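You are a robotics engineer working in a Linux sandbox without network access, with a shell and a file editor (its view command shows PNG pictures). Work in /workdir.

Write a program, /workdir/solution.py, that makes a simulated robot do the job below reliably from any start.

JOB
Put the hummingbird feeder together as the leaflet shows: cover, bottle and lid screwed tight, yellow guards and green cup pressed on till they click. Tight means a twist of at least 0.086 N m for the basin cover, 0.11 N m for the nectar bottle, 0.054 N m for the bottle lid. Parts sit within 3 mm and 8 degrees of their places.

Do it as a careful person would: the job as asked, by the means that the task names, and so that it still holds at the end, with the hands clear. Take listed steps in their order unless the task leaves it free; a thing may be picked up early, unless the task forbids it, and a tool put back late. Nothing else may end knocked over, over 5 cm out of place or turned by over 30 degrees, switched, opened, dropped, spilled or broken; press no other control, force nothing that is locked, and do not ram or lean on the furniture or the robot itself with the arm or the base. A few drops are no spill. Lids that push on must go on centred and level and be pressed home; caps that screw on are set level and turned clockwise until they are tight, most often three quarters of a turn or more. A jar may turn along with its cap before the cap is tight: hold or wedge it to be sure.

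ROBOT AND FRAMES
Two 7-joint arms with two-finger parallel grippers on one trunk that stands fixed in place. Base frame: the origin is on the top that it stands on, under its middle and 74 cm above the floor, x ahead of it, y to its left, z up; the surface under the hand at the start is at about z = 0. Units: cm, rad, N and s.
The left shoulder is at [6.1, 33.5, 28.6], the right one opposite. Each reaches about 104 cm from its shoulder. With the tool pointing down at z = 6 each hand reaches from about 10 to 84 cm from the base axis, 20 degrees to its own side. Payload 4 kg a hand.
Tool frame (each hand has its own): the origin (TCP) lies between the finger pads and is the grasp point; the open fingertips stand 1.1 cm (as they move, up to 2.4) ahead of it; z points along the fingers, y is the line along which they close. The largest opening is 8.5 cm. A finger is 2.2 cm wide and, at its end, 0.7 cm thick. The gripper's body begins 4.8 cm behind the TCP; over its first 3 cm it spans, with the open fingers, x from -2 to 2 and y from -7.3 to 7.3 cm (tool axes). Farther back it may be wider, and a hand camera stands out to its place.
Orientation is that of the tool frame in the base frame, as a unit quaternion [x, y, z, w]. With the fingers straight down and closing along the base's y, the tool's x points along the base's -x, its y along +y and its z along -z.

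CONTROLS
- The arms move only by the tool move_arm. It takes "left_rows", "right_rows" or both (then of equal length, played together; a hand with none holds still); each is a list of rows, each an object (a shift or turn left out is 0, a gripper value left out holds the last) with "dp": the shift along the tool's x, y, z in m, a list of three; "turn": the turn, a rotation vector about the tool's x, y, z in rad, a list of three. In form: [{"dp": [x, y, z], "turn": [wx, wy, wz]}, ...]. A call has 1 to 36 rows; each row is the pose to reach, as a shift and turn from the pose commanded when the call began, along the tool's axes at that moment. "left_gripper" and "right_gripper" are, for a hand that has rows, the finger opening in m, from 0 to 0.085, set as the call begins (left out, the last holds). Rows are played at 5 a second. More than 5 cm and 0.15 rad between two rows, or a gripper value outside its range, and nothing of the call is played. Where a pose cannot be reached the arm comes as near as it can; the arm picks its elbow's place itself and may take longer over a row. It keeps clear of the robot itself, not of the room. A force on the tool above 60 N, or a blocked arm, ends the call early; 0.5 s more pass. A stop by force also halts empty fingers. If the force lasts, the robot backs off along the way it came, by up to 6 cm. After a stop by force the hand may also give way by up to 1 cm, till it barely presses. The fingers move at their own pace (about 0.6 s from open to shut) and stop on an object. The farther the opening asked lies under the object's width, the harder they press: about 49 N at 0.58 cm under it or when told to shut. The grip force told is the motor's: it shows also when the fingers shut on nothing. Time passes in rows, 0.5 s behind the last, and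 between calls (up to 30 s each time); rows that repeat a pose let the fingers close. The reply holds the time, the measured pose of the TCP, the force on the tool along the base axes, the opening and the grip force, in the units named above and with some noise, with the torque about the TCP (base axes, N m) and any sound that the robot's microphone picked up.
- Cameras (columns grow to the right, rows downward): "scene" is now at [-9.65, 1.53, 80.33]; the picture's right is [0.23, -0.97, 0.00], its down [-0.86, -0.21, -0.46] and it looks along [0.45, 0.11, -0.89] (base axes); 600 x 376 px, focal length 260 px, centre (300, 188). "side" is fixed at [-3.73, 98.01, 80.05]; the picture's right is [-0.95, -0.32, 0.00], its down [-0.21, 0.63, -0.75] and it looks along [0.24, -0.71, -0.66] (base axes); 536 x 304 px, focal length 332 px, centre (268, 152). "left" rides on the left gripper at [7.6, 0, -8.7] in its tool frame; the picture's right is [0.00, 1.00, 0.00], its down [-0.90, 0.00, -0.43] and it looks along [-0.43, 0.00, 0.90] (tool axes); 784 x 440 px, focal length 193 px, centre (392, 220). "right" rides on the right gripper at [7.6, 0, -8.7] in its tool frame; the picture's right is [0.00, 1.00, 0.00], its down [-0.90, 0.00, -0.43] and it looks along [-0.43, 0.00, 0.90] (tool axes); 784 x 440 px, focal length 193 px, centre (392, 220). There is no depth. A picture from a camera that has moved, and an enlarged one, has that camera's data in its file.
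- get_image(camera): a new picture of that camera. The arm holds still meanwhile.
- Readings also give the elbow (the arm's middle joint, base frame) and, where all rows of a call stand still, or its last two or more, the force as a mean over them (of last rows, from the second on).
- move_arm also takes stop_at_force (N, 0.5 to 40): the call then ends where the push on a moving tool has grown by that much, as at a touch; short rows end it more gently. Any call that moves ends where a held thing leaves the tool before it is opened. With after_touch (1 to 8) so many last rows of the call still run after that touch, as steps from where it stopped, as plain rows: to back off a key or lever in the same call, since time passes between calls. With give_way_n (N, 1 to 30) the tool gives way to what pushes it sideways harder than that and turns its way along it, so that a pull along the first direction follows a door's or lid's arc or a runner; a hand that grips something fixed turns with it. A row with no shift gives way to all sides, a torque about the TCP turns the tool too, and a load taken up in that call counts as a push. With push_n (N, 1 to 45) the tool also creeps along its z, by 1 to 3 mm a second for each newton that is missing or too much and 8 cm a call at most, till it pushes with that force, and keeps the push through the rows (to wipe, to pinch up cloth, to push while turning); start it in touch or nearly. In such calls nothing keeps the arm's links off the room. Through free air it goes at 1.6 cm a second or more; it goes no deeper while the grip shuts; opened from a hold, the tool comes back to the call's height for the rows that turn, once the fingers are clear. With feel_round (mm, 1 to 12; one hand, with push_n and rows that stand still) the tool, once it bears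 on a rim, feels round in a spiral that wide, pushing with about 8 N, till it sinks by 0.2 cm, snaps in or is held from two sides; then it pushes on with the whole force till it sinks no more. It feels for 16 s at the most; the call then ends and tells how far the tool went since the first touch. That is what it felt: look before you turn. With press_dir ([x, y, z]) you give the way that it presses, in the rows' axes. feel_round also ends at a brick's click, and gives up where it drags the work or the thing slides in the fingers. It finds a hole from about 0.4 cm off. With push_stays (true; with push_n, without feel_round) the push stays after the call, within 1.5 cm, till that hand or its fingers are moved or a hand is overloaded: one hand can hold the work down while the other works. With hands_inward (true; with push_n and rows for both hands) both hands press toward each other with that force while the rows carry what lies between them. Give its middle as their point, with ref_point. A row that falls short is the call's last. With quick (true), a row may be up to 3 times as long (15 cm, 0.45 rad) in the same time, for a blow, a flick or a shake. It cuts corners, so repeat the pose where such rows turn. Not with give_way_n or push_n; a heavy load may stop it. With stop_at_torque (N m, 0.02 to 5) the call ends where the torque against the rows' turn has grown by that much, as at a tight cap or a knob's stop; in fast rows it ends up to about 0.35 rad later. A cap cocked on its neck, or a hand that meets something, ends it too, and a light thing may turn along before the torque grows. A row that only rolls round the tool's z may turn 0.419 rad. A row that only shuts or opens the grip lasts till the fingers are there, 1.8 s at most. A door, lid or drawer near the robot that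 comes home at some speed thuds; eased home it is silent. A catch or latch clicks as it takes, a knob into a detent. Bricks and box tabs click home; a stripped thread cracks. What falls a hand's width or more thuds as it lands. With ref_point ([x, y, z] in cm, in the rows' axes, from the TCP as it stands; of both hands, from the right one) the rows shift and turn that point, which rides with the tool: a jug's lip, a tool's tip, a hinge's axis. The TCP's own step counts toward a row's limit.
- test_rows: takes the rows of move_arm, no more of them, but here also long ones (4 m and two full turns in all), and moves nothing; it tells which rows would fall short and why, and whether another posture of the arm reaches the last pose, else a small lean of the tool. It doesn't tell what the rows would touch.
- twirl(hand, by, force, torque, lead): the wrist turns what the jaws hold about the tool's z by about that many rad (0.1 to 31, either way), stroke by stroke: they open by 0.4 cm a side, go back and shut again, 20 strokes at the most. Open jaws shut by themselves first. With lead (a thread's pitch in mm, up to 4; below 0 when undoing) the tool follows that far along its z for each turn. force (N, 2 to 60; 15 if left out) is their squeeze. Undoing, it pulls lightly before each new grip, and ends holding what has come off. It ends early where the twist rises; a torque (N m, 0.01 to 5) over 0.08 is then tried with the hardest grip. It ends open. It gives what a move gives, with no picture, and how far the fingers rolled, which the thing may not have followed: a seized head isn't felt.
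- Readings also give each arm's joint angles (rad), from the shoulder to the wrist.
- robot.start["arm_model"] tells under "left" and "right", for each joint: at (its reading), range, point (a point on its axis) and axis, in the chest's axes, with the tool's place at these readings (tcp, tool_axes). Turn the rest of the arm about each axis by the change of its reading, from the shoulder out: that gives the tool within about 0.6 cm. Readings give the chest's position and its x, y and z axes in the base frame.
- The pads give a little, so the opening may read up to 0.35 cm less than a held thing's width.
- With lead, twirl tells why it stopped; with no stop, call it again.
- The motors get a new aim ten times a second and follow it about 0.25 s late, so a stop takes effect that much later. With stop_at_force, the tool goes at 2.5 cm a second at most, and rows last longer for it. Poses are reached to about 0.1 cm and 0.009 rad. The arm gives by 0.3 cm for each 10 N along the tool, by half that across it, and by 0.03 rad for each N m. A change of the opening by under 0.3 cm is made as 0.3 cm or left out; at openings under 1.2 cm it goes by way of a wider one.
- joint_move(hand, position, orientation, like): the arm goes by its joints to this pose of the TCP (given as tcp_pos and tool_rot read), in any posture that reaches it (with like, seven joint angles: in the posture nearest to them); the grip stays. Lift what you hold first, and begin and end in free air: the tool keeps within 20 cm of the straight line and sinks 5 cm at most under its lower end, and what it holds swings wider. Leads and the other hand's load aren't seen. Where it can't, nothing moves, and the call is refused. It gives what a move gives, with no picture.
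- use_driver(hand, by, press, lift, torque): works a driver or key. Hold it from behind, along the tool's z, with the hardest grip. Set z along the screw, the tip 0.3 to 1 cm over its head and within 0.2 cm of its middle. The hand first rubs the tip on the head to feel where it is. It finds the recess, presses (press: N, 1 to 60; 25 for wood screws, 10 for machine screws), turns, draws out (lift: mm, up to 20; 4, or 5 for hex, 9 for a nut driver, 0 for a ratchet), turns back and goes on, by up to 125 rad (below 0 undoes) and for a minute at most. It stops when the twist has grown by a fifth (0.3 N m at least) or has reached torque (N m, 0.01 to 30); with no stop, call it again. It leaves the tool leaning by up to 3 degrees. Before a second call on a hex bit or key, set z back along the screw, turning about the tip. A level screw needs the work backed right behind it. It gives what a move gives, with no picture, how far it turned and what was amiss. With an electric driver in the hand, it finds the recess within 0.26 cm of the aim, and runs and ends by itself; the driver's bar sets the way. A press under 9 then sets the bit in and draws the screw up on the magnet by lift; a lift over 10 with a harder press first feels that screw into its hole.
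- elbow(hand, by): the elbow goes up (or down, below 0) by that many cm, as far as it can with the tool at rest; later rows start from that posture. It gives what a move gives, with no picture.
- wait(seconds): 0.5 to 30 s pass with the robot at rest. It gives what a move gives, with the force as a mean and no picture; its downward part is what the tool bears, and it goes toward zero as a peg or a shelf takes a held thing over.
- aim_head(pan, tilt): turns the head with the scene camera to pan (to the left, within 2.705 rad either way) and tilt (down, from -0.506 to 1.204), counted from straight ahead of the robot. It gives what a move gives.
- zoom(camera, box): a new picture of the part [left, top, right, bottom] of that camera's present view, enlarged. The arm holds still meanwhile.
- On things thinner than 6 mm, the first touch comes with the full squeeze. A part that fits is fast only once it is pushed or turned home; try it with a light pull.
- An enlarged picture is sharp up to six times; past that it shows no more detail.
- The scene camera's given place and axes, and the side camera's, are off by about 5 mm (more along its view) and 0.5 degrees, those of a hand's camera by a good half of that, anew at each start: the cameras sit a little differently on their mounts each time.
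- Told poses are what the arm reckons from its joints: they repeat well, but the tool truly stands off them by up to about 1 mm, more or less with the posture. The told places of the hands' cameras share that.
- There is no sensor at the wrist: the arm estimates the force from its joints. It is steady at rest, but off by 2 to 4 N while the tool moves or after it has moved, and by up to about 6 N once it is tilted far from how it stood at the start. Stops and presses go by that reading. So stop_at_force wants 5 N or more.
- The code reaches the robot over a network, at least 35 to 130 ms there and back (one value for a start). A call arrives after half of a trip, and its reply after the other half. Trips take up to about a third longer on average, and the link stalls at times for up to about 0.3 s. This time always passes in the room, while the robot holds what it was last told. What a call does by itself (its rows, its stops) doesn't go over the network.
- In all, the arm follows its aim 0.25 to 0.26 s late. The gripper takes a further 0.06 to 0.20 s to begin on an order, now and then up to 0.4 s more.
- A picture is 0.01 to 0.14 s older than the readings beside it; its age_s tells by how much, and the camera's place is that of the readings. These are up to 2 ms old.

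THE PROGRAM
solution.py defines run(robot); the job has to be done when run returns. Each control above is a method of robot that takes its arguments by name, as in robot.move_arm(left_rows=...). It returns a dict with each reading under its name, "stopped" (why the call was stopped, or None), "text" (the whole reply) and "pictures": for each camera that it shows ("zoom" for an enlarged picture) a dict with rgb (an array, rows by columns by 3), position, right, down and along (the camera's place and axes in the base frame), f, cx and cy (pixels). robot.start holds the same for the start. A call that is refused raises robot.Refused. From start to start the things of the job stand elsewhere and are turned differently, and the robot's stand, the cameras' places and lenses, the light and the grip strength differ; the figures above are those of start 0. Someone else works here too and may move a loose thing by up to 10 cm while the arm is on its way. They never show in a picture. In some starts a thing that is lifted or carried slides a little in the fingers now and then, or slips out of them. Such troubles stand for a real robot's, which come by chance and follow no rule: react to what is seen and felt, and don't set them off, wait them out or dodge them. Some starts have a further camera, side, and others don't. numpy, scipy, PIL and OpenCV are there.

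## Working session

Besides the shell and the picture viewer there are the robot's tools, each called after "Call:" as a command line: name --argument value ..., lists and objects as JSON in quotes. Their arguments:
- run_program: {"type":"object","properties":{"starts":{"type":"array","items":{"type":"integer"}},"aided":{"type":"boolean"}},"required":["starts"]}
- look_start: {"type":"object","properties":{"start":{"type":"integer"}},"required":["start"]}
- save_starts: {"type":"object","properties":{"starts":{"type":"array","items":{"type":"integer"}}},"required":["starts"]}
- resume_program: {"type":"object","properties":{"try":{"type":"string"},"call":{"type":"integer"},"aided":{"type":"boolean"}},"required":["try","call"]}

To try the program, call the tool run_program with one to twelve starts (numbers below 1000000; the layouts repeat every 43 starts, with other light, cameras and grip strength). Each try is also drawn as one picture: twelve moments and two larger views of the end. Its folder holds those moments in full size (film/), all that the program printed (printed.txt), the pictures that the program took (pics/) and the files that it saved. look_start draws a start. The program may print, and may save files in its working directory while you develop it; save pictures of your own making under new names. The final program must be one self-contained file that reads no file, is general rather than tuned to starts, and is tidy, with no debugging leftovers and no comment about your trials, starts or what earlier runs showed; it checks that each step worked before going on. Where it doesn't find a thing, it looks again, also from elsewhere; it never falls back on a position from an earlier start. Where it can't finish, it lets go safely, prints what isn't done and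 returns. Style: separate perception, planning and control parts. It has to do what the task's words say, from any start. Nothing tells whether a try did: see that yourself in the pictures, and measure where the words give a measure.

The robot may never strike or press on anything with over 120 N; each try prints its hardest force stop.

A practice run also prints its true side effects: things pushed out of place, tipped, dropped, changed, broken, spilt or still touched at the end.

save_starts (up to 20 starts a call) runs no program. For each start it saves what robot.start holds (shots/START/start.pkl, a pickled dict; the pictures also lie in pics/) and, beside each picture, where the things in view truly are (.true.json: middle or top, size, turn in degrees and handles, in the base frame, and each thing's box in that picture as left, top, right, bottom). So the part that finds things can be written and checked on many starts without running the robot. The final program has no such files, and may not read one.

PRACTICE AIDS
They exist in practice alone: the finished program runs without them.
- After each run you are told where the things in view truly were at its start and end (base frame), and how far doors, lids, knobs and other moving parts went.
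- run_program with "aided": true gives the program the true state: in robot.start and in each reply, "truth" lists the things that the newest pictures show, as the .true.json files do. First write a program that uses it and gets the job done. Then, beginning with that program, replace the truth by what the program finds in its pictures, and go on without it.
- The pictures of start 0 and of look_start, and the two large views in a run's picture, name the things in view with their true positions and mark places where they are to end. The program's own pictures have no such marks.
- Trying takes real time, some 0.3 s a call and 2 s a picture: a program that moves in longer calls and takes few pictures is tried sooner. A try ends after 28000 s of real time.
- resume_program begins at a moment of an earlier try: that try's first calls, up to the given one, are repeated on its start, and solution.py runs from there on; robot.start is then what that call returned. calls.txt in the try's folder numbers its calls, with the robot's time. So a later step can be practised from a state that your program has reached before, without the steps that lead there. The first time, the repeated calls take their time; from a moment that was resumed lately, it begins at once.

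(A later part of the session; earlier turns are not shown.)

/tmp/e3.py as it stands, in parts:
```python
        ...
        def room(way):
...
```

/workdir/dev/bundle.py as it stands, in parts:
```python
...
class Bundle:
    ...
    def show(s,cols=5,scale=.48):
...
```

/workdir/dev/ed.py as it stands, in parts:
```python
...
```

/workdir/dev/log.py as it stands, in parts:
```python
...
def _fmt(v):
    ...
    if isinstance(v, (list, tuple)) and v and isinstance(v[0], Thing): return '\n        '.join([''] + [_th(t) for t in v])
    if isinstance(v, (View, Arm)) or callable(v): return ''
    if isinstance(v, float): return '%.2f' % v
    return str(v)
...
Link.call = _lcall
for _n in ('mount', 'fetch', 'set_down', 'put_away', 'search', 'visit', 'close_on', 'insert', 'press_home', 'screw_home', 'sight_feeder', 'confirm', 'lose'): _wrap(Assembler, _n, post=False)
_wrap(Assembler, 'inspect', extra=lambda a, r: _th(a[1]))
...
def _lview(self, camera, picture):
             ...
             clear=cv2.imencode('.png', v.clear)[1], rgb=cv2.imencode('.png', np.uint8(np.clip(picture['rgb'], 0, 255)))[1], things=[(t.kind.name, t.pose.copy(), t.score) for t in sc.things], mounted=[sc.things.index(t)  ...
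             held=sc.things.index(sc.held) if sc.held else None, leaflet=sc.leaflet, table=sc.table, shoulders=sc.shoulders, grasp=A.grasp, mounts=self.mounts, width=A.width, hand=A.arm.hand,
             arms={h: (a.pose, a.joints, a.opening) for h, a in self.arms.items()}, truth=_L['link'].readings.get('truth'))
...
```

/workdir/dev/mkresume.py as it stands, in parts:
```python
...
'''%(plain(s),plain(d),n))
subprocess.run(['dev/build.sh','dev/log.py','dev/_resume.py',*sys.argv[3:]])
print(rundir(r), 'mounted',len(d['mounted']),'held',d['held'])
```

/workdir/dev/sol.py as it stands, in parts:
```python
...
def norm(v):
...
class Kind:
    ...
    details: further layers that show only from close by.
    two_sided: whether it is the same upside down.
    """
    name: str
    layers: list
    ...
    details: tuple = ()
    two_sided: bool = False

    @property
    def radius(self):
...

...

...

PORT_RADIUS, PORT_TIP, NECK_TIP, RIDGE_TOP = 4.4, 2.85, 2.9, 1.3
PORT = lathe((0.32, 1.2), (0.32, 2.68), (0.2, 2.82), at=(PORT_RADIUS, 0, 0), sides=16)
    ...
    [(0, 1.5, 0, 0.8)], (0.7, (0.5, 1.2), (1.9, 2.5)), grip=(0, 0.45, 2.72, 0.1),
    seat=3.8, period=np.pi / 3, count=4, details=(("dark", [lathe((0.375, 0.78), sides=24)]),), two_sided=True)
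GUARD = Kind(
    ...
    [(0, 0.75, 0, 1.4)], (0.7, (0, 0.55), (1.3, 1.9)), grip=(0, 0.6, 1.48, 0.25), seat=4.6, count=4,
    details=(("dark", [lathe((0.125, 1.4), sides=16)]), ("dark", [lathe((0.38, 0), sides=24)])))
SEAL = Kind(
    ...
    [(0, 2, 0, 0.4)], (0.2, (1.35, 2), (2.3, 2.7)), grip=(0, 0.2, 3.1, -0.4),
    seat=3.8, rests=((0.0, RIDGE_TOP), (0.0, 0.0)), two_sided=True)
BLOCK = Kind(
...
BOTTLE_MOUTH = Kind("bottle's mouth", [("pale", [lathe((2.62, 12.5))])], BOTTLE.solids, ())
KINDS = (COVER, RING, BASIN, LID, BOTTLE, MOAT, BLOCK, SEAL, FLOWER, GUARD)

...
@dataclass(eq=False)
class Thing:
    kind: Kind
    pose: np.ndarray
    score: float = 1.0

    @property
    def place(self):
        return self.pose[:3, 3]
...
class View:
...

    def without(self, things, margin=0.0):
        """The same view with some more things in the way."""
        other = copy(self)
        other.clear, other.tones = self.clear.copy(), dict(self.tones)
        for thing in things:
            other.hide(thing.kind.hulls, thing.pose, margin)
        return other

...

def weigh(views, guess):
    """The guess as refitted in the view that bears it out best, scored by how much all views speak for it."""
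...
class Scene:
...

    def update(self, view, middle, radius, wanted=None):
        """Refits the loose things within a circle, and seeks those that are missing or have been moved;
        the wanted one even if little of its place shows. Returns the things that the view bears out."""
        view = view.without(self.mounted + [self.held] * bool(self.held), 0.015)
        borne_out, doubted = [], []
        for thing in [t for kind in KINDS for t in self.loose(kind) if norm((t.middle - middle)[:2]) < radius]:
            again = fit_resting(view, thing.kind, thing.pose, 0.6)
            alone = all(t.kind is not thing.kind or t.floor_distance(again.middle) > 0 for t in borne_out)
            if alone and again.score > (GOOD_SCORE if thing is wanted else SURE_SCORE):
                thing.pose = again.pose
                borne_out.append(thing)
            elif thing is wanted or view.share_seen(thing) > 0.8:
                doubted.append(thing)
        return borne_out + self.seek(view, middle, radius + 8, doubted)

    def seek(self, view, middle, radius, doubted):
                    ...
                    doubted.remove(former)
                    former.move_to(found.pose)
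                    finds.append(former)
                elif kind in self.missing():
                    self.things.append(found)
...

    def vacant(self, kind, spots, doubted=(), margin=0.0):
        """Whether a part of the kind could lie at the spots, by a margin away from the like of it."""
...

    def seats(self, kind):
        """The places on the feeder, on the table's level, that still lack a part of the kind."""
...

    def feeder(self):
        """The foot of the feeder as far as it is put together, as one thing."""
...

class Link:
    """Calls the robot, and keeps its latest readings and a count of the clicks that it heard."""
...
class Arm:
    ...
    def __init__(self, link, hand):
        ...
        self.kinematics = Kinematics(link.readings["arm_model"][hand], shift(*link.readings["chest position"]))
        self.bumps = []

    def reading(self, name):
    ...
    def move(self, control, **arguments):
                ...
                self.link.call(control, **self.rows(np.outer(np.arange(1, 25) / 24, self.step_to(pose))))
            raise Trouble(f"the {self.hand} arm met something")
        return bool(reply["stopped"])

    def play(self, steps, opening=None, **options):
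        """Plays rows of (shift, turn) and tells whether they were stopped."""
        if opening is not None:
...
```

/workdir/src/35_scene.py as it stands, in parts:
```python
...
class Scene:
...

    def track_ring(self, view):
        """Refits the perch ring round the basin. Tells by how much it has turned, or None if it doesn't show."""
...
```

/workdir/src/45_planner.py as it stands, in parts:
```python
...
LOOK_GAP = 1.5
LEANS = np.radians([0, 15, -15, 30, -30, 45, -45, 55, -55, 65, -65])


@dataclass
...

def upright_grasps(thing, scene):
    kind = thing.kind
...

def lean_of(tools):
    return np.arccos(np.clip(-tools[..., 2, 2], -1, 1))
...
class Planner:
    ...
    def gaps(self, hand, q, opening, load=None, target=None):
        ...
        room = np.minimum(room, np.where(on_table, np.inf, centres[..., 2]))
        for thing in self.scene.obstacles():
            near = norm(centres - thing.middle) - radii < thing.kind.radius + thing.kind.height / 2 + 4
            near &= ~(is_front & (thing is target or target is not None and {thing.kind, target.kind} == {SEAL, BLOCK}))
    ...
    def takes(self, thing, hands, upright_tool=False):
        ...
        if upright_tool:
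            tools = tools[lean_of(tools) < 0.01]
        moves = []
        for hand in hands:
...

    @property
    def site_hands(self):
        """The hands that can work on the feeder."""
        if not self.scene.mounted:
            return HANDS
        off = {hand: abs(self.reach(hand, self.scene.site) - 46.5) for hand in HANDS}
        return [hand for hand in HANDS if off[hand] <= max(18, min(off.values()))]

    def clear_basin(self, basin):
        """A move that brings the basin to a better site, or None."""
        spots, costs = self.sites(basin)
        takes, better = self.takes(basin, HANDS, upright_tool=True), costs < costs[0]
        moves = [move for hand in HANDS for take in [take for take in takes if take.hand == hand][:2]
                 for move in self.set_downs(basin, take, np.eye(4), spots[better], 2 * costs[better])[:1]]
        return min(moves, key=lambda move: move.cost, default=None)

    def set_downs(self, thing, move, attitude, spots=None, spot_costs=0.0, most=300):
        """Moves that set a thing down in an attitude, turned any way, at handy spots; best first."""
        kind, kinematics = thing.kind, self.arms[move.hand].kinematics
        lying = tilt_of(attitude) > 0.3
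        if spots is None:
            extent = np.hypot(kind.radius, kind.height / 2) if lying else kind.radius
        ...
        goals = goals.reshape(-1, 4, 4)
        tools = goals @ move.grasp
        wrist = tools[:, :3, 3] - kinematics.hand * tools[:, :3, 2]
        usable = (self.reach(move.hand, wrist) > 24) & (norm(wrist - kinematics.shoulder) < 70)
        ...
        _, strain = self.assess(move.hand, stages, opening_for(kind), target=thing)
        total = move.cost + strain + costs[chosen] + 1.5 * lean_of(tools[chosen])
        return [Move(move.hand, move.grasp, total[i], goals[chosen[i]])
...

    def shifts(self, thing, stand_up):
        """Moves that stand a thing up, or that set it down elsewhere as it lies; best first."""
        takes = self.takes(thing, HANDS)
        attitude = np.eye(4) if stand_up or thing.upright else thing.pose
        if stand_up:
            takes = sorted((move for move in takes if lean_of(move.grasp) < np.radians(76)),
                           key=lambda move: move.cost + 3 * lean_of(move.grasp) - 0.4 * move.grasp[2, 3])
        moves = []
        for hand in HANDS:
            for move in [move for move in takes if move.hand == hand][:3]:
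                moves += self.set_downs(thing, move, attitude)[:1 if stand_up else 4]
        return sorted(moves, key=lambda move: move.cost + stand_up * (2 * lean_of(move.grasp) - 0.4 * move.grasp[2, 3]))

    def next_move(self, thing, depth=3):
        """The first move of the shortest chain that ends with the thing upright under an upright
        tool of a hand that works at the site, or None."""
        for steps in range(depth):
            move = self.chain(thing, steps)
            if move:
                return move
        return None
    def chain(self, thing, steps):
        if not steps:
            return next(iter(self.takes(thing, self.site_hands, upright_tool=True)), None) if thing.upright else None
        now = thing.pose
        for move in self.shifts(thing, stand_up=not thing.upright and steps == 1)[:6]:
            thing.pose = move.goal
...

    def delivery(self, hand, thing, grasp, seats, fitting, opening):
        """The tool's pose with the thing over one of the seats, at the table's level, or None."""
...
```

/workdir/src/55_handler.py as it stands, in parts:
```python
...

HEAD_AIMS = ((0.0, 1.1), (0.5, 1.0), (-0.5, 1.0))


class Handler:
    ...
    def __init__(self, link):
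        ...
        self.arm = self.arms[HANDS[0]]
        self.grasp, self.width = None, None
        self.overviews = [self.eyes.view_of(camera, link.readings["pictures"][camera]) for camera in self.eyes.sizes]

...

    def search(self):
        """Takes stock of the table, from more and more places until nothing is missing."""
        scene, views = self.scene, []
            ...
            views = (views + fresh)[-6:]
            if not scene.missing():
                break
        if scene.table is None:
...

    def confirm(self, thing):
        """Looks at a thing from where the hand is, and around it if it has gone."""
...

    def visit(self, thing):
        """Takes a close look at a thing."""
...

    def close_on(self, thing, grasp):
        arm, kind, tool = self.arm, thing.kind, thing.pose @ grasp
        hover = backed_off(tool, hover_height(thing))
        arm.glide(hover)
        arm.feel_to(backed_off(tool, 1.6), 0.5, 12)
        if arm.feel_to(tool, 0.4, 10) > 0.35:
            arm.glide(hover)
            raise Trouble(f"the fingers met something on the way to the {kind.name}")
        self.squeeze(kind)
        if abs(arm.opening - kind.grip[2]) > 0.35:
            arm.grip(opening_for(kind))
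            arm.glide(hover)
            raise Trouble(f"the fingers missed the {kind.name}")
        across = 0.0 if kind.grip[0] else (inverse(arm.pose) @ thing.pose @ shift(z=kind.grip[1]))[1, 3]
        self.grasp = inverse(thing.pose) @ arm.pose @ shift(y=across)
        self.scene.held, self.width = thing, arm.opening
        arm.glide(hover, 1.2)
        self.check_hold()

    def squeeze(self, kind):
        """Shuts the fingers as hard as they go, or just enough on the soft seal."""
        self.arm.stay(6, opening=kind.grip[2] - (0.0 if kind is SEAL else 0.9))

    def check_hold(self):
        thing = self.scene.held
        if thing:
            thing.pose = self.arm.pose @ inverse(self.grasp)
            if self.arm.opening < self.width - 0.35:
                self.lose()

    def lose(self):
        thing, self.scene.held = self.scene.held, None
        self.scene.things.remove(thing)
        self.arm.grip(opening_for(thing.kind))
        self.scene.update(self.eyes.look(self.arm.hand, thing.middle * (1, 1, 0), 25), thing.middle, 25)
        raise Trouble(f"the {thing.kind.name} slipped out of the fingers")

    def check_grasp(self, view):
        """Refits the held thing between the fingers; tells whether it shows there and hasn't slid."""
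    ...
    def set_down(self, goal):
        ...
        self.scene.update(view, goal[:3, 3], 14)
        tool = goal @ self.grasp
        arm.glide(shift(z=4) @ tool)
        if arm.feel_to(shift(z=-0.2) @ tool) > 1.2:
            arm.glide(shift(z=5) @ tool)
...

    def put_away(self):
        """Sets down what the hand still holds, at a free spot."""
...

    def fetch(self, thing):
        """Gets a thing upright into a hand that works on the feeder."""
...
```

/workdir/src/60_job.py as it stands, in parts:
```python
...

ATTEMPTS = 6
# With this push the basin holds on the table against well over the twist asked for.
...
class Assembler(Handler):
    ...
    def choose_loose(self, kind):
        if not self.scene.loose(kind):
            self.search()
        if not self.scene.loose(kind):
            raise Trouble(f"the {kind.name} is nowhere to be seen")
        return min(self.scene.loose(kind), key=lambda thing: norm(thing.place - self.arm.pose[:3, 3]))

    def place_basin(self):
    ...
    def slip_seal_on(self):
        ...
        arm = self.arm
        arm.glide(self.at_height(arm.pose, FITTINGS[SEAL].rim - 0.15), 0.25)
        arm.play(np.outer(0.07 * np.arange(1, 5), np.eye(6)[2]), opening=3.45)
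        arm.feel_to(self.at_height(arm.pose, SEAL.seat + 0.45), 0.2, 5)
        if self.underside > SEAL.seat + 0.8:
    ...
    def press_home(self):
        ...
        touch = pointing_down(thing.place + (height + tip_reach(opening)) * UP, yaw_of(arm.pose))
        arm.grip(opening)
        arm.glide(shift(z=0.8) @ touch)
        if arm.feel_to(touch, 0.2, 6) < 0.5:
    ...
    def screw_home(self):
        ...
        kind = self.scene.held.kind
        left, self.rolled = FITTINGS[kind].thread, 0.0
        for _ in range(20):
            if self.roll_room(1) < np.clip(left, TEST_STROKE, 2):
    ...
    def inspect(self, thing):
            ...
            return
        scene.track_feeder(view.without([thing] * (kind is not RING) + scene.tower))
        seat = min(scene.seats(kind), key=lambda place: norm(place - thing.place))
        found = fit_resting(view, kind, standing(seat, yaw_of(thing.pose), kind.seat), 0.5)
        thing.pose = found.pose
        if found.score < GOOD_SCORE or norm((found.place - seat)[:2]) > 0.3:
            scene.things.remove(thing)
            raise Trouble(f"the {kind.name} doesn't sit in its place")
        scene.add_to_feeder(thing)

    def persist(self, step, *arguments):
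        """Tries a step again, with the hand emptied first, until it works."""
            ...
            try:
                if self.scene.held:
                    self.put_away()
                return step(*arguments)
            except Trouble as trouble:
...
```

```bash
cd /workdir && cp -r src dev/bak/src_056pre && cat > /tmp/e1.py <<'EOF'
import sys; sys.path.insert(0,'dev')
from ed import sub
# ---------------- parts
sub('20','''    two_sided: whether it is the same upside down.
    """''','''    two_sided: whether it is the same upside down.
    squeeze: how far under its width the fingers are told to shut.
    """''')
sub('20','''    two_sided: bool = False
''','''    two_sided: bool = False
    squeeze: float = 0.9
''')
sub('20','''sides=24)]),), two_sided=True)''','''sides=24)]),), two_sided=True,
    squeeze=0.4)''')
sub('20','''("dark", [lathe((0.38, 0), sides=24)])))''','''("dark", [lathe((0.38, 0), sides=24)])), squeeze=0.4)''')
sub('20','''(0.0, 0.0)), two_sided=True)''','''(0.0, 0.0)), two_sided=True, squeeze=0.0)''')
sub('20','''KINDS = (COVER,''','''PEG = Kind("port", [], [(0, 0.32, 1.2, PORT_TIP)], ())
KINDS = (COVER,''')
sub('20','''class Thing:
    kind: Kind
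    pose: np.ndarray
    score: float = 1.0
''','''class Thing:
    """A part in the room. It counts as examined while it lies as it was seen from two sides."""
    kind: Kind
    pose: np.ndarray
    score: float = 1.0
    examined: bool = False
''')
sub('20','''    @property
    def top(self):
        return apply(self.pose, self.kind.surface)[:, 2].max()
''','''    @property
    def astray(self):
        """Whether it lies otherwise than its kind rests on the table."""
        return all(abs(tilt_of(self.pose) - tilt) + abs(self.place[2] - height) > 0.02 for tilt, height in self.kind.rests)

    def come_to_rest(self):
        """Puts it flat on the table if that is where it nearly is."""
        def lowest(pose):
            return apply(pose, np.vstack(self.kind.pieces))[:, 2].min()

        if self.kind.two_sided and tilt_of(self.pose) > np.pi / 2:
            self.pose = self.pose @ upside_down(self.kind)
        ways = [*self.kind.rests, self.kind.on_side, (np.pi, self.kind.height)]
        tilt, height = min(ways, key=lambda way: abs(tilt_of(self.pose) - way[0]) + 0.1 * abs(self.place[2] - way[1]))
        off = tilt - tilt_of(self.pose)
        if abs(off) * max(self.kind.radius, self.kind.height / 2) < 0.33:
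            across = heading(azimuth(self.pose[:3, 2]) + np.pi / 2)
            level = shift(*self.middle) @ turn(*off * across) @ shift(*-self.middle) @ self.pose
            self.pose = shift(z=(height - level[2, 3]) * (abs(height - level[2, 3]) < 0.35)) @ level
''')
sub('20','''        def lowest(pose):
            return apply(pose, np.vstack(self.kind.pieces))[:, 2].min()

''','')
sub('20','''    @property
    def pieces(self):''','''    @property
    def on_side(self):
        """Its tilt and the height of its origin when it lies on its side."""
        return self.rests[0] if self.rests[0][0] else (np.pi / 2, self.radius)

    @property
    def pieces(self):''')
sub('20','''PORT_RADIUS, PORT_TIP,''','''def upside_down(kind):
    return shift(z=kind.height) @ turn(x=np.pi)


PORT_RADIUS, PORT_TIP,''')
# ---------------- vision
sub('30','''    def without(self, things, margin=0.0):
        """The same view with some more things in the way."""
        other = copy(self)
        other.clear, other.tones = self.clear.copy(), dict(self.tones)
        for thing in things:
            other.hide(thing.kind.hulls, thing.pose, margin)
''','''    def without(self, things, margin=0.0, above=-np.inf):
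        """The same view with some more things in the way, as far as their pieces reach above a level."""
        other = copy(self)
        other.clear, other.tones = self.clear.copy(), dict(self.tones)
        for thing in things:
            other.hide([hull for hull in thing.kind.hulls if apply(thing.pose, hull)[:, 2].max() > above], thing.pose, margin)
''')
sub('30','''def weigh(views, guess):''','''def lies_as_thought(view, thing):
    """Whether a close view shows a thing where it is thought to be, and with the same end up."""
    layers = thing.kind.layers + list(thing.kind.details)
    fit = fit_outline([view], layers, thing.pose, thing.pose, (1, 1, 0, 0, 0, 0), 0.5)
    return norm(fit.pose[:3, 3] - thing.place) < 0.5 and fit.likeness > (0.3 if thing.examined else 0.72)


def weigh(views, guess):''')
# ---------------- scene
sub('35','''    def update(self, view, middle, radius, wanted=None):
        """Refits the loose things within a circle, and seeks those that are missing or have been moved;
        the wanted one even if little of its place shows. Returns the things that the view bears out."""
        view = view.without(self.mounted + [self.held] * bool(self.held), 0.015)
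        borne_out, doubted = [], []
        for thing in [t for kind in KINDS for t in self.loose(kind) if norm((t.middle - middle)[:2]) < radius]:
            again''','''    def update(self, view, middle, radius, wanted=None):
        """Refits the loose things within a circle, and seeks those that are missing or have been moved;
        the wanted one even if little of its place shows. Returns the things that the view bears out."""
        view = view.without(self.mounted + [self.held] * bool(self.held), 0.015)
        borne_out, doubted = self.refit(view, middle, radius, wanted)
        return borne_out + self.seek(view, middle, radius + 8, doubted)

    def refit(self, view, middle, radius, wanted=None):
        """Refits the things that rest within a circle. Returns those borne out and those in doubt."""
        borne_out, doubted = [], []
        for thing in [t for kind in KINDS for t in self.loose(kind) if norm((t.middle - middle)[:2]) < radius]:
            if thing.astray:
                continue
            again''')
sub('35','''                doubted.append(thing)
        return borne_out + self.seek(view, middle, radius + 8, doubted)
''','''                doubted.append(thing)
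        return borne_out, doubted
''')
sub('35','''                    former.move_to(found.pose)
''','''                    former.move_to(found.pose)
                    former.examined = False
''')
sub('35','''    def vacant(self, kind,''','''    def likely_spots(self, views, kind, middle, radius):
        """Where two views from above suggest that a part of the kind has fallen; best first."""
        for view in views:
            self.refit(view.without(self.mounted, 0.015), middle, radius)
        views = [view.without(self.alike(kind), 0.006) for view in views]
        top = max([1.5] + [t.place[2] + t.kind.height for t in self.mounted if t.kind.radius > 6])
        heights = np.arange(0.3, top + kind.blob[0] + 0.5, 0.4)
        spots = spot_raised_blobs(views, kind, middle, radius, heights)
        return spots[self.outside(spots) < 0]

    def examine(self, views, kind, spot):
        """The part of the kind that two close views show near a spot, lying any way."""
        views = [view.without(self.alike(kind), 0.006).without(self.things, 0.004, spot[2] + 0.5) for view in views]
        found = fit_astray(views, kind, spot)
        found.come_to_rest()
        return found

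    def alike(self, kind):
        return [t for t in self.things if t.kind.layers[0][0] == kind.layers[0][0]]

    def vacant(self, kind,''')
sub('35','''    def seats(self, kind):''','''    def pegs(self):
        return [Thing(PEG, standing(place, z=COVER.seat)) for place in self.ports()] if self.fitted(COVER) else []

    def seats(self, kind):''')
sub('35','''    def feeder(self):''','''    def seated(self, thing):
        """Whether a thing sits in one of the places that lack it."""
        off = min(norm((thing.place - place)[:2]) for place in self.seats(thing.kind))
        return off < 0.35 and abs(thing.place[2] - thing.kind.seat) < 0.3 and tilt_of(thing.pose) < 0.12

    def feeder(self):''')
# ---------------- planner
s=open('src/45_planner.py').read()
a=s.index('def upright_grasps'); b=s.index('def lean_of')
s=s[:a]+'''def end_grasps(thing, scene):
    """The fingers pass over the end that is up; off the table they may also stay higher."""
    kind, pose = thing.kind, thing.pose
    radius, height, width, floor = kind.grip
    if pose[2, 2] < 0:
        pose, height, floor = pose @ upside_down(kind), kind.height - height, max(kind.height - height - 0.7, 0)
    yaws = np.arange(24) * np.pi / 12
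    if kind is FLOWER:
        yaws = yaws[::4]
    elif kind is RING:
        yaws = yaws[np.abs(wrap(yaws, np.pi / 2)) > 0.4]
    elif kind is SEAL and not thing.astray and thing.place[2] > 1 and scene.loose(BLOCK):
        yaws = yaw_of(scene.loose(BLOCK)[0].pose) - yaw_of(pose) + np.array([-0.5, 0.5]) * np.pi
    floors = max(floor, 0.1 - pose[2, 3]) + np.array([0, 0.25] if thing.astray else [0])
    return [pose @ grasp_pose(height * UP + radius * heading(yaw + side * np.pi / 2), lowest, width, yaw, lean)
            for yaw in yaws for side in ((-1, 1) if radius else (1,)) for lean in LEANS for lowest in floors]


def side_grasps(thing):
    """The fingers close across the axis; round a thick part they may also be rolled to one side."""
    kind, axis = thing.kind, thing.pose[:3, 2]
    _, height, width, _ = kind.grip
    tools = []
    for station in {BOTTLE: (9.7, 8.2, 6.3), GUARD: (0.95,)}.get(kind, (min(height, kind.height / 2),)):
        point = thing.place + station * axis
        for roll in (0.0, -0.3, 0.3) if width > 4 else (0.0,):
            floor = max(point[2] - kind.radius, 0) + 0.15 + (opening_for(kind) / 2 + 0.9) * abs(roll)
            rolled = shift(*point) @ turn(*roll * axis) @ shift(*-point)
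            tools += [rolled @ grasp_pose(point, floor + higher, width, azimuth(axis) + yaw, lean)
                      for yaw in (0, np.pi) for lean in LEANS for higher in ((0, 0.25) if thing.astray else (0,))]
    return tools


def grasps(thing, scene):
    """All ways to hold a thing, as tool poses."""
    level = abs(thing.pose[2, 2])
    return np.array((end_grasps(thing, scene) if level > 0.5 else []) + (side_grasps(thing) if level < 0.9 else []))


def laid_down(kind, grasp):
    """The attitude in which a held thing lies on its side under a tool that closes level."""
    tilt, height = kind.on_side
    ways = [shift(z=height) @ turn(y=side * tilt) @ turn(z=np.pi / 2 - azimuth(grasp[:3, 1])) for side in (1, -1)]
    return min(ways, key=lambda attitude: lean_of(attitude @ grasp))


def finger_lift(tool, kind):
    """How much higher than this pose the tool has to stay to keep its fingertips off the table."""
    spheres = finger_spheres(kind.grip[2])
    return max(0.05 - (apply(tool, spheres[:, :3])[:, 2] - spheres[:, 3]).min(), 0.0)


'''+s[b:]
open('src/45_planner.py','w').write(s)
sub('45','''        for thing in self.scene.obstacles():
            near =''','''        for thing in self.scene.obstacles() + self.scene.pegs():
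            near =''')
sub('45','''            tools = tools[lean_of(tools) < 0.01]
        moves = []''','''            tools = tools[lean_of(inverse(thing.pose) @ tools) < 0.01]
        if not len(tools):
            return []
        moves = []''')
sub('45','''        lying = tilt_of(attitude) > 0.3
        if spots is None:''','''        lying, lift = tilt_of(attitude) > 0.3, finger_lift(attitude @ move.grasp, kind)
        if lift > MOST_LIFT or lean_of(attitude @ move.grasp) > MOST_LEAN:
            return []
        if spots is None:''')
sub('45','''        tools = goals @ move.grasp
''','''        tools = shift(z=lift) @ goals @ move.grasp
''')
sub('45','''total = move.cost + strain + costs[chosen] + 1.5 * lean_of(tools[chosen])''','''total = move.cost + strain + costs[chosen] + 1.5 * lean_of(tools[chosen]) + 3 * lift''')
sub('45','''LEANS = np.radians([0, 15, -15, 30, -30, 45, -45, 55, -55, 65, -65])
''','''LEANS = np.radians([0, 15, -15, 30, -30, 45, -45, 55, -55, 65, -65])
MOST_LEAN, MOST_LIFT = np.radians(76), 0.9
''')
s=open('src/45_planner.py').read()
a=s.index('    def shifts(self'); b=s.index('    def next_move')
s=s[:a]+'''    def shifts(self, thing, stand_up):
        """Moves that set a thing down elsewhere, standing or on its side; best first."""
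        def attitude(move):
            return np.eye(4) if stand_up else laid_down(thing.kind, move.grasp)

        def awkwardness(move):
            tool = attitude(move) @ move.grasp
            if lean_of(tool) > MOST_LEAN:
                return np.inf
            return 2.5 * lean_of(tool) + 3 * finger_lift(tool, thing.kind) - 0.4 * stand_up * move.grasp[2, 3]

        takes = sorted(self.takes(thing, HANDS), key=lambda move: move.cost + awkwardness(move))
        turned_over = abs(tilt_of(thing.pose) - (0 if stand_up else np.pi / 2)) > 0.6
        moves = []
        for hand in HANDS:
            for move in [move for move in takes if move.hand == hand][:3]:
                moves += self.set_downs(thing, move, attitude(move))[:2 if turned_over else 4]
        return sorted(moves, key=lambda move: move.cost + 0.8 * awkwardness(move))

'''+s[b:]
open('src/45_planner.py','w').write(s)
sub('45','''            return next(iter(self.takes(thing, self.site_hands, upright_tool=True)), None) if thing.upright else None
        now = thing.pose
        for move in self.shifts(thing, stand_up=not thing.upright and steps == 1)[:6]:''','''            return next(iter(self.takes(thing, self.site_hands, upright_tool=True)), None)
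        now = thing.pose
        for move in self.shifts(thing, stand_up=thing.upright or steps == 1)[:6]:''')
sub('45','''    def delivery(self''','''    def viewpoint_pair(self, place, least_rise):
        """A hand and two poses of its tool from which the camera looks down on a place from either side."""
        rises, yaws = np.repeat(least_rise + np.array([0, 5, 12]), 12), np.tile(np.arange(12) * np.pi / 6, 3)
        pairs = [np.array([pointing_down(place + rise * UP, yaw) @ shift(-5, side * 0.4 * (rise + 9))
                           for rise, yaw in zip(rises, yaws)]) for side in (-1, 1)]
        best = []
        for hand in HANDS:
            postures, costs = self.assess(hand, pairs, FULL_OPENING)
            costs += self.effort(hand, postures) + 0.2 * rises
            best.append((costs.min(), hand, [poses[np.argmin(costs)] for poses in pairs]))
        return min(best, key=lambda choice: choice[0])[1:]

    def delivery(self''')
# ---------------- control
sub('50','''class Link:''','''class Slip(Trouble):
    """What a hand held has left it."""


class Link:''')
sub('50','''        self.bumps = []
''','''        self.bumps, self.carrying = [], False
''')
sub('50','''            raise Trouble(f"the {self.hand} arm met something")
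''','''            raise Trouble(f"the {self.hand} arm met something")
        if self.carrying and "left the tool" in (reply["stopped"] or ""):
            self.carrying = False
            raise Slip(f"what the {self.hand} hand held slipped out of it")
''')
EOF
python3 /tmp/e1.py && grep -n "\.top\b" src/*.py
```

```text
(no output)
```

```bash
cd /workdir && cat > /tmp/e2.py <<'EOF'
import sys; sys.path.insert(0,'dev')
from ed import sub
sub('55','''HEAD_AIMS = ((0.0, 1.1), (0.5, 1.0), (-0.5, 1.0))
''','''HEAD_AIMS = ((0.0, 1.1), (0.5, 1.0), (-0.5, 1.0))
STRAY_RANGE = 18.0
''')
sub('55','''        self.grasp, self.width = None, None
''','''        self.grasp = None
''')
sub('55','''    def search(self):
        """Takes stock of the table, from more and more places until nothing is missing."""''','''    def search(self, kind=None):
        """Takes stock of the table, from more and more places until a part of the kind shows or nothing is missing."""''')
sub('55','''            if not scene.missing():
                break''','''            if scene.loose(kind) or not scene.missing():
                break''')
s=open('src/55_handler.py').read()
a=s.index('    def confirm(self'); b=s.index('    def visit(self')
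s=s[:a]+'''    def sight(self, thing):
        """Looks at a thing from where the hand is, and around it if it has gone. Tells whether its pose is known."""
        kind, before = thing.kind, thing.middle
        size = kind.radius + kind.height / 2
        if thing.astray:
            return thing.examined and lies_as_thought(self.eyes.look(self.arm.hand, before - UP, size + 2), thing)
        for radius in (size + 6, 25):
            view = self.eyes.look(self.arm.hand, before * (1, 1, 0), radius)
            if thing in self.scene.update(view, before, radius, thing):
                return kind is not GUARD or norm(thing.middle - before) > 2.5 or lies_as_thought(view, thing)
        return False

    def view_pair(self, place, rise, radius):
        """Views of a place from two sides."""
        hand, poses = self.planner.viewpoint_pair(place, rise)
        self.use(hand)
        views = []
        for pose in poses:
            self.travel(pose)
            self.eyes.calibrate(hand)
            views.append(self.eyes.look(hand, place - 1.5 * UP, radius))
        return views

    def track_down(self, thing):
        """Seeks a thing round its last place, from above and then from close by, however it may lie."""
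        scene, kind, middle = self.scene, thing.kind, thing.middle * (1, 1, 0)
        scene.things = [t for t in scene.things if t is not thing]
        size = max(kind.radius, kind.height - kind.blob[0])
        views = self.view_pair(middle, 22, STRAY_RANGE + size)
        for spot in scene.likely_spots(views, kind, middle, STRAY_RANGE)[:3]:
            found = scene.examine(self.view_pair(spot, 8 + size, size + 2.5), kind, spot)
            if found.score > FAIR_SCORE:
                thing.pose, thing.examined = found.pose, True
                scene.things.append(thing)
                return
        scene.refuted.append(thing)
        raise Trouble(f"the {kind.name} is not where it was")

    def confirm(self, thing):
        if not self.sight(thing):
            self.track_down(thing)

'''+s[b:]
a=s.index('    def close_on(self'); b=s.index('    def check_grasp(self')
s=s[:a]+'''    def close_on(self, thing, grasp):
        """Shuts the fingers on a thing and lifts it. If that fails, it takes a new look at how it lies."""
        arm, kind, tool = self.arm, thing.kind, thing.pose @ grasp
        hover = backed_off(tool, hover_height(thing))
        thing.examined = False
        arm.glide(hover)
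        arm.feel_to(backed_off(tool, 1.6), 0.5, 12)
        if arm.feel_to(tool, 0.4, 10) < 0.35:
            self.squeeze(kind)
        if not self.holds(kind):
            arm.grip(opening_for(kind))
            arm.glide(hover)
            self.track_down(thing)
            raise Trouble(f"the fingers missed the {kind.name}")
        across = 0.0 if kind.grip[0] else (inverse(arm.pose) @ thing.pose @ shift(z=kind.grip[1]))[1, 3]
        self.grasp = inverse(thing.pose) @ arm.pose @ shift(y=across)
        self.scene.held, arm.carrying = thing, True
        arm.glide(hover, 1.2)
        self.check_hold()

    def squeeze(self, kind):
        self.arm.stay(6, opening=kind.grip[2] - kind.squeeze)

    def holds(self, kind):
        """Whether the fingers bear on something as wide as a part of the kind."""
        width = kind.grip[2]
        return max(width - 0.3, 0.1) < self.arm.opening < width + 0.35 and self.arm.reading("grasp_force") > 0.6

    def check_hold(self):
        thing = self.scene.held
        if thing:
            thing.pose = self.arm.pose @ inverse(self.grasp)
            if not self.holds(thing.kind):
                self.arm.carrying = False
                raise Slip(f"the {thing.kind.name} slipped out of the fingers")

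'''+s[b:]
a=s.index('    def put_away(self'); b=s.index('    def fetch(self')
s=s[:a]+'''    def empty_hand(self):
        """Sets down what the hand still carries at a free spot, or tracks down what it has lost."""
        thing, move = self.scene.held, Move(self.arm.hand, self.grasp, 0.0)
        if thing and self.arm.carrying:
            moves = (self.planner.set_downs(thing, move, np.eye(4))
                     or self.planner.set_downs(thing, move, laid_down(thing.kind, self.grasp)))
            if not moves:
                raise Trouble(f"there is no room to put the {thing.kind.name} down")
            self.set_down(moves[0].goal)
        elif thing:
            self.let_go(3)
            self.track_down(thing)

'''+s[b:]
open('src/55_handler.py','w').write(s)
sub('55','''        thing, self.scene.held = self.scene.held, None
        thing.pose = self.arm.pose''','''        thing, self.scene.held, self.arm.carrying = self.scene.held, None, False
        thing.pose = self.arm.pose''')
sub('55','''        tool = goal @ self.grasp
        arm.glide(shift(z=4) @ tool)
        if arm.feel_to(shift(z=-0.2) @ tool) > 1.2:''','''        tool = shift(z=-0.2) @ goal @ self.grasp
        arm.glide(shift(z=4) @ tool)
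        if arm.feel_to(shift(z=finger_lift(tool, thing.kind)) @ tool) > 1.2:''')
sub('60','ATTEMPTS = 6','ATTEMPTS = 10')
sub('60','''        if not self.scene.loose(kind):
            self.search()
        if not self.scene.loose(kind):
            raise Trouble(f"the {kind.name} is nowhere to be seen")
        return min(self.scene.loose(kind), key=lambda thing: norm(thing.place - self.arm.pose[:3, 3]))
''','''        """The part of a kind to take next: one that has gone astray, else the nearest."""
        scene = self.scene
        if not scene.loose(kind):
            self.search(kind)
        if not scene.loose(kind) and scene.mounted:
            self.track_down(Thing(kind, standing(scene.site)))
        if not scene.loose(kind):
            raise Trouble(f"the {kind.name} is nowhere to be seen")
        return min(scene.loose(kind), key=lambda thing: (not thing.astray, norm(thing.place - self.arm.pose[:3, 3])))
''')
sub('60','''        arm.glide(self.at_height(arm.pose, FITTINGS[SEAL].rim - 0.15), 0.25)
''','''        arm.glide(self.at_height(arm.pose, FITTINGS[SEAL].rim - 0.15), 0.25)
        arm.carrying = False
''')
sub('60','''        arm.grip(opening)
        arm.glide(shift(z=0.8) @ touch)''','''        self.travel(shift(z=3.5) @ touch)
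        arm.grip(opening)
        arm.glide(shift(z=0.8) @ touch)''')
sub('60','''        left, self.rolled = FITTINGS[kind].thread, 0.0
''','''        left, self.rolled, self.arm.carrying = FITTINGS[kind].thread, 0.0, False
''')
s=open('src/60_job.py').read()
a=s.index('        scene.track_feeder(view.without([thing] * (kind is not RING)'); b=s.index('    def persist(self')
s=s[:a]+'''        scene.track_feeder(view.without([thing] * (kind is not RING) + scene.tower))
        found = scene.fit_seated(view, thing)
        thing.pose = found.pose
        if found.score < GOOD_SCORE or not scene.seated(thing):
            self.track_down(thing)
        if not scene.seated(thing):
            raise Trouble(f"the {kind.name} doesn't sit in its place")
        scene.add_to_feeder(thing)

'''+s[b:]
open('src/60_job.py','w').write(s)
sub('60','''                if self.scene.held:
                    self.put_away()
''','''                self.empty_hand()
''')
sub('35','''    def seated(self, thing):''','''    def fit_seated(self, view, thing):
        """Fits a part that has just been put on, at the height of its seat."""
        seat = min(self.seats(thing.kind), key=lambda place: norm(place - thing.place))
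        if thing.kind is RING:
            return self.fit_ring(view, seat)
        return fit_resting(view, thing.kind, standing(seat, yaw_of(thing.pose), thing.kind.seat), 0.5)

    def seated(self, thing):''')
s=open('src/35_scene.py').read()
a=s.index('    def track_ring(self')
s=s[:a]+'''    def fit_ring(self, view, place):
        others = [t for t in self.mounted if t.kind not in (BASIN, RING, FLOWER, GUARD)]
        return fit_any_turn(view.without(others + [Thing(BASIN, self.mounted[0].pose)], 0.004), RING, place, 0, RING.seat)

    def track_ring(self, view):
        """Refits the perch ring round the basin. Tells by how much it has turned, or None if it doesn't show."""
        ring = self.fitted(RING)[0]
        found = self.fit_ring(view, ring.place)
        if found.score < 0.3:
            return None
        before = yaw_of(ring.pose)
        ring.move_to(found.pose)
        return wrap(yaw_of(ring.pose) - before)


'''
open('src/35_scene.py','w').write(s)
sub('dev/log.py',"'put_away', ","'empty_hand', ")
sub('dev/log.py',", 'confirm', 'lose'): _wrap(Assembler, _n, post=False)",", 'confirm'): _wrap(Assembler, _n, post=False)\n_wrap(Assembler, 'track_down', extra=lambda a, r: _th(a[1])); _wrap(Scene, 'likely_spots', pre=False, extra=lambda a, r: ''); _wrap(Scene, 'examine', pre=False); _wrap(Scene, 'fit_seated', pre=False); _wrap(None, 'lies_as_thought', pre=False)")
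sub('dev/log.py',"width=A.width, ","")
sub('dev/log.py',"    if isinstance(v, (View, Arm)) or callable(v): return ''","    if isinstance(v, (View, Arm)) or callable(v): return ''\n    if isinstance(v, np.ndarray) and v.ndim == 2: return str(v[:4].round(1).tolist())")
EOF
python3 /tmp/e2.py && dev/build.sh && sed -n 1,60p dev/off.py && cat dev/t_plan.py | head -50
```

```text
import sys,time,json,glob,pickle; sys.path.insert(0,'dev')
from sol import *; from pic import load; from layouts import truth; from montage import montage
def pose_of(r,h):
    T=shift(*r[h+'_tcp_pos']); T[:3,:3]=Rotation.from_quat(r[h+'_tool_rot']).as_matrix(); return T
def campose(p):
    T=shift(*p['position']); T[:3,:3]=Rotation.from_matrix(np.column_stack([p['right'],p['down'],p['along']])).as_matrix(); return T
def start(s): return pickle.load(open(f'shots/{s}/start.pkl','rb'))
MOUNT=np.mean([inverse(pose_of(start(s),h))@campose(start(s)['pictures'][h]) for s in range(10) for h in HANDS],0)
def tool_of(p): return campose(p)@inverse(MOUNT)
def overlay(view,items,scale=1,gamma=0.7):
    im=np.uint8(255*(view.rgb[:,:,::-1]/255)**gamma).copy()
    im=cv2.resize(im,None,fx=scale,fy=scale,interpolation=cv2.INTER_CUBIC)
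    for layers,pose in items:
        for tone,pieces in layers:
            P,N,s=view.outline(pieces,pose)
            for p in view.project(P): cv2.circle(im,tuple(np.int32(((p+.5)*scale-.5)*8)),6,(255,255,0),-1,shift=3)
    return im
Kind.__repr__=lambda k:k.name
import sys; sys.path.insert(0,'dev')
from off import *
from types import SimpleNamespace as NS
NAMES={k.name:k for k in KINDS}
def true_thing(t,rng=None):
    k=NAMES[t['name']]; c=np.array(t['centre']); yaw=np.radians(t['yaw'])
    if t['tilt']>45 and k in(BOTTLE,MOAT):
        a=yaw+np.pi if k is MOAT else rng.uniform(0,6.28); tilt,h=k.rests[0]
        return Thing(k,standing(c,a,h)@shift(x=-k.height/2*np.sin(tilt))@turn(y=tilt))
    return Thing(k,standing(c,yaw+(np.pi/4 if k is RING else 0),t['foot_top_z'][0]))
def world(s,seed=0):
    st=start(s); rng=np.random.default_rng(seed+s)
    arms={h:NS(kinematics=Kinematics(st['arm_model'][h],shift(*st['chest position'])),joints=None,bumps=[]) for h in HANDS}
    sc=Scene([arms[h].kinematics.shoulder for h in HANDS]); pl=Planner(sc,arms)
    for h in HANDS: arms[h].joints=pl.park_posture(h)
    T=truth(s); sc.things=[true_thing(t,rng) for t in T if t['name'] in NAMES]
    B=sc.loose(BOTTLE)[0]
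    while min(B.distance(apply(t.pose,t.kind.surface)).min() for t in sc.things if t is not B)<1.5: B.pose=true_thing([t for t in T if t['name']==BOTTLE.name][0],rng).pose
    L=[t for t in T if t['name']=='leaflet']
    sc.leaflet=standing(L[0]['centre'],np.radians(L[0]['yaw']+90))@shift(x=-9.65) if L else np.load('shots/%d/leaflet.npy'%s)
    sc.table=np.load('shots/%d/table.npy'%s); return sc,pl,arms
if __name__=='__main__':
  for s in map(int,sys.argv[1:]) if sys.argv[1:] else range(43):
    sc,pl,arms=world(s); basin=sc.loose(BASIN)[0]; t0=time.time()
    sites,cs=pl.sites(basin); sites=sites[np.argsort(cs)][:np.isfinite(cs).sum()]
    if not len(sites): print(s,'NO SITE'); continue
    m=pl.clear_basin(basin); was=basin.place.copy()
    if m: basin.pose=m.goal
    site=basin.place*(1,1,0); sc.mounted=[basin]
    out='%d site %s %s %s room %.1f|'%(s,site[:2].round(),'moved' if m else 'STUCK' if norm(sites[0]-was)>1 else '',''.join(h[0] for h in pl.site_hands),pl.floor_room(site[None],[basin]+sc.loose(RING))[0][0])
    for k in (RING,COVER,FLOWER,GUARD,SEAL,BOTTLE,LID,MOAT):
        for t in sc.loose(k):
            txt=''
            for i in range(4):
                m=pl.next_move(t)
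                if m is None: txt+='FAIL%s'%t.middle[:2].round(); break
                if m.goal is None:
                    if m.cost>3.5: txt+='c%.0f'%m.cost
                    break
                txt+='%s%d>%d(%.0f)'%(m.hand[0],np.degrees(lean_of(t.pose@m.grasp))+.5,np.degrees(lean_of(m.goal@m.grasp))+.5,m.cost); t.pose=m.goal
            if m is not None and m.goal is None:
                tool=pl.delivery(m.hand,t,m.grasp,sc.seats(k),FITTINGS[k],k.grip[2]) if setattr(sc,'held',t) is None else None
                sc.held=None
                if tool is None: txt+='NODELIVERY'
                else: t.pose=tool@inverse(m.grasp)
            if txt: out+=' '+k.name.split()[-1]+':'+txt
            sc.add_to_feeder(t)
    print(out,'%.0fs'%(time.time()-t0),flush=True)
```

```bash
cd /workdir && cat > dev/t_stray.py <<'EOF'
import sys; sys.path.insert(0,'dev')
from t_plan import *
def chain_text(pl,t):
    txt=''
    for i in range(5):
        m=pl.next_move(t)
        if m is None: return txt+'FAIL'
        if m.goal is None: return txt+'ok'
        txt+='%s%d>%d,%.1f '%(m.hand[0],np.degrees(lean_of(t.pose@m.grasp))+.5,np.degrees(lean_of(m.goal@m.grasp))+.5,finger_lift(m.goal@m.grasp,t.kind)); t.pose=m.goal
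    return txt+'LOOP'
for s in map(int,sys.argv[1:]):
    sc,pl,arms=world(s); basin=sc.loose(BASIN)[0]; rng=np.random.default_rng(s)
    m=pl.clear_basin(basin)
    if m: basin.pose=m.goal
    sc.mounted=[basin]
    for k in (RING,COVER): sc.add_to_feeder(sc.loose(k)[0])
    def put(t,p,tilt,z):
        t.pose=shift(p[0],p[1],z)@turn(z=rng.uniform(0,6.28))@turn(y=tilt)@shift(z=-t.kind.height/2); t.come_to_rest()
    def free(t):
        while True:
            p=t.place*(1,1,0)*(a:=rng.uniform())+sc.site*(1-a)+rng.normal(0,5,3)*(1,1,0)
            if min(o.floor_distance(p) for o in sc.things if o is not t)>t.kind.radius+0.3: return p
    t0=time.time(); f=sc.loose(FLOWER)[0]; keep=f.pose; ports=sc.ports(); mid=(ports[0]+ports[1])/2
    for name,(p,tilt,z) in dict(edge=(free(f),np.pi/2,1.5),cover=(sc.site+(mid-sc.site)*1.3,0,4.2),ring=(sc.site+(mid-sc.site)*2.5,0.4,3.3),port=(ports[0]+(0.5,0,0),0.6,5)).items():
        put(f,p,tilt,z); print(s,'flower',name,chain_text(pl,f),'%.0fs'%(time.time()-t0)); t0=time.time()
    f.pose=keep
    for t in sc.loose(FLOWER): t.pose=standing(sc.seats(FLOWER)[0]); sc.add_to_feeder(t)
    g=sc.loose(GUARD)[0]; keep=g.pose
    for name,tilt,z,where in [('lying',np.pi/2,.75,0)]*2+[('upside',np.pi,.7,0)]*2+[('cov-up',0,4.5,1),('cov-ly',np.pi/2,4.55,1),('cov-ly',np.pi/2,4.55,1),('cov-ud',np.pi,4.5,1)]:
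        g.pose=keep; p=sc.site+(mid-sc.site)*rng.uniform(0.8,1.7) if where else free(g); put(g,p,tilt,z)
        print(s,'guard',name,p[:2].round(),chain_text(pl,g),'%.0fs'%(time.time()-t0)); t0=time.time()
EOF
(python3 dev/t_stray.py 0 3 8 > /tmp/stray.txt 2>&1 &) ; python3 dev/t_plan.py 0 1 3 4 8 10 12 17 22 34 37 2>&1 | cut -c1-260; sleep 20; cat /tmp/stray.txt
```

```text
0 site [34. 22.] moved lr room 13.5| bottle:r15>75(4) moat:l15>66(4) 3s
1 site [20.  6.] moved lr room 9.4| bottle:l30>60(4) moat:l30>51(3) 3s
3 site [52.  1.]  lr room 10.2| cover:r45>45(4) bottle:r45>45(4) moat:r30>51(4) 4s
4 site [50. -2.] moved lr room 12.9| cover:r30>30(3) bottle:l15>75(3) lid:l15>15(2) moat:r30>51(3) 5s
8 site [ 40. -14.] moved lr room 9.8| flower:r15>15(2) bottle:r30>60(3) moat:l45>36(4) 5s
10 site [56.  4.] moved lr room 11.5| cover:l45>45(3) flower:l15>15(2) bottle:l45>45(4) moat:l30>51(3) 5s
12 site [ 28. -26.] moved l room 9.5| flower:r30>30(4) bottle:l15>15(3)r45>45(4) moat:l34>51(5) 5s
17 site [45.  3.]  lr room 11.0| cover:l45>45(3) flower:l15>15(3) bottle:l15>75(5) moat:l30>51(3) 4s
22 site [28. 10.] moved lr room 11.4| cover:r45>45(3) flower:l15>15(2) bottle:l45>45(4) moat:l45>36(3) 4s
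34 site [41. 51.]  l room 19.9| bottle:r45>45(4) moat:l45>36(3) 3s
37 site [52. 12.]  l room 13.7| cover:l55>55(5) bottle:l15>75(3) moat:l45>36(3) 3s
0 flower edge FAIL 0s
0 flower cover r15>15,0.0 ok 1s
0 flower ring r33>15,0.0 ok 1s
0 flower port ok 0s
0 guard lying [35.  4.] r55>35,0.1 ok 1s
0 guard lying [31. 12.] l65>25,0.0 ok 1s
0 guard upside [35. 12.] r65>25,0.0 l45>45,0.4 ok 4s
0 guard upside [45. 20.] FAIL 2s
0 guard cov-up [30. 19.] ok 0s
0 guard cov-ly [31. 20.] FAIL 0s
0 guard cov-ly [31. 20.] l45>45,0.4 ok 1s
0 guard cov-ud [31. 20.] FAIL 1s
3 flower edge r0>0,0.0 r55>35,0.8 ok 1s
3 flower cover l15>15,0.0 ok 1s
3 flower ring ok 0s
3 flower port r11>45,0.0 ok 1s
3 guard lying [47. 15.] l45>45,0.4 ok 1s
3 guard lying [46. 10.] FAIL 0s
3 guard upside [46. 19.] r55>35,0.3 l45>45,0.4 ok 2s
3 guard upside [38. 22.] r55>35,0.3 l55>35,0.1 ok 3s
3 guard cov-up [54. -1.] FAIL 1s
3 guard cov-ly [54. -1.] FAIL 0s
3 guard cov-ly [54. -2.] FAIL 0s
3 guard cov-ud [55. -3.] l65>25,0.0 l55>35,0.1 ok 3s
8 flower edge FAIL 1s
8 flower cover l15>15,0.0 ok 1s
8 flower ring l33>15,0.0 ok 1s
8 flower port ok 0s
8 guard lying [ 34. -28.] l0>0,0.0 r30>60,0.6 ok 3s
8 guard lying [ 32. -28.] l55>35,0.1 ok 1s
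8 guard upside [47. -7.] FAIL 2s
8 guard upside [ 30. -23.] l55>35,0.3 l30>60,0.6 ok 4s
8 guard cov-up [ 43. -13.] FAIL 1s
8 guard cov-ly [ 44. -13.] FAIL 0s
8 guard cov-ly [ 43. -13.] FAIL 0s
8 guard cov-ud [ 43. -13.] FAIL 4s
```

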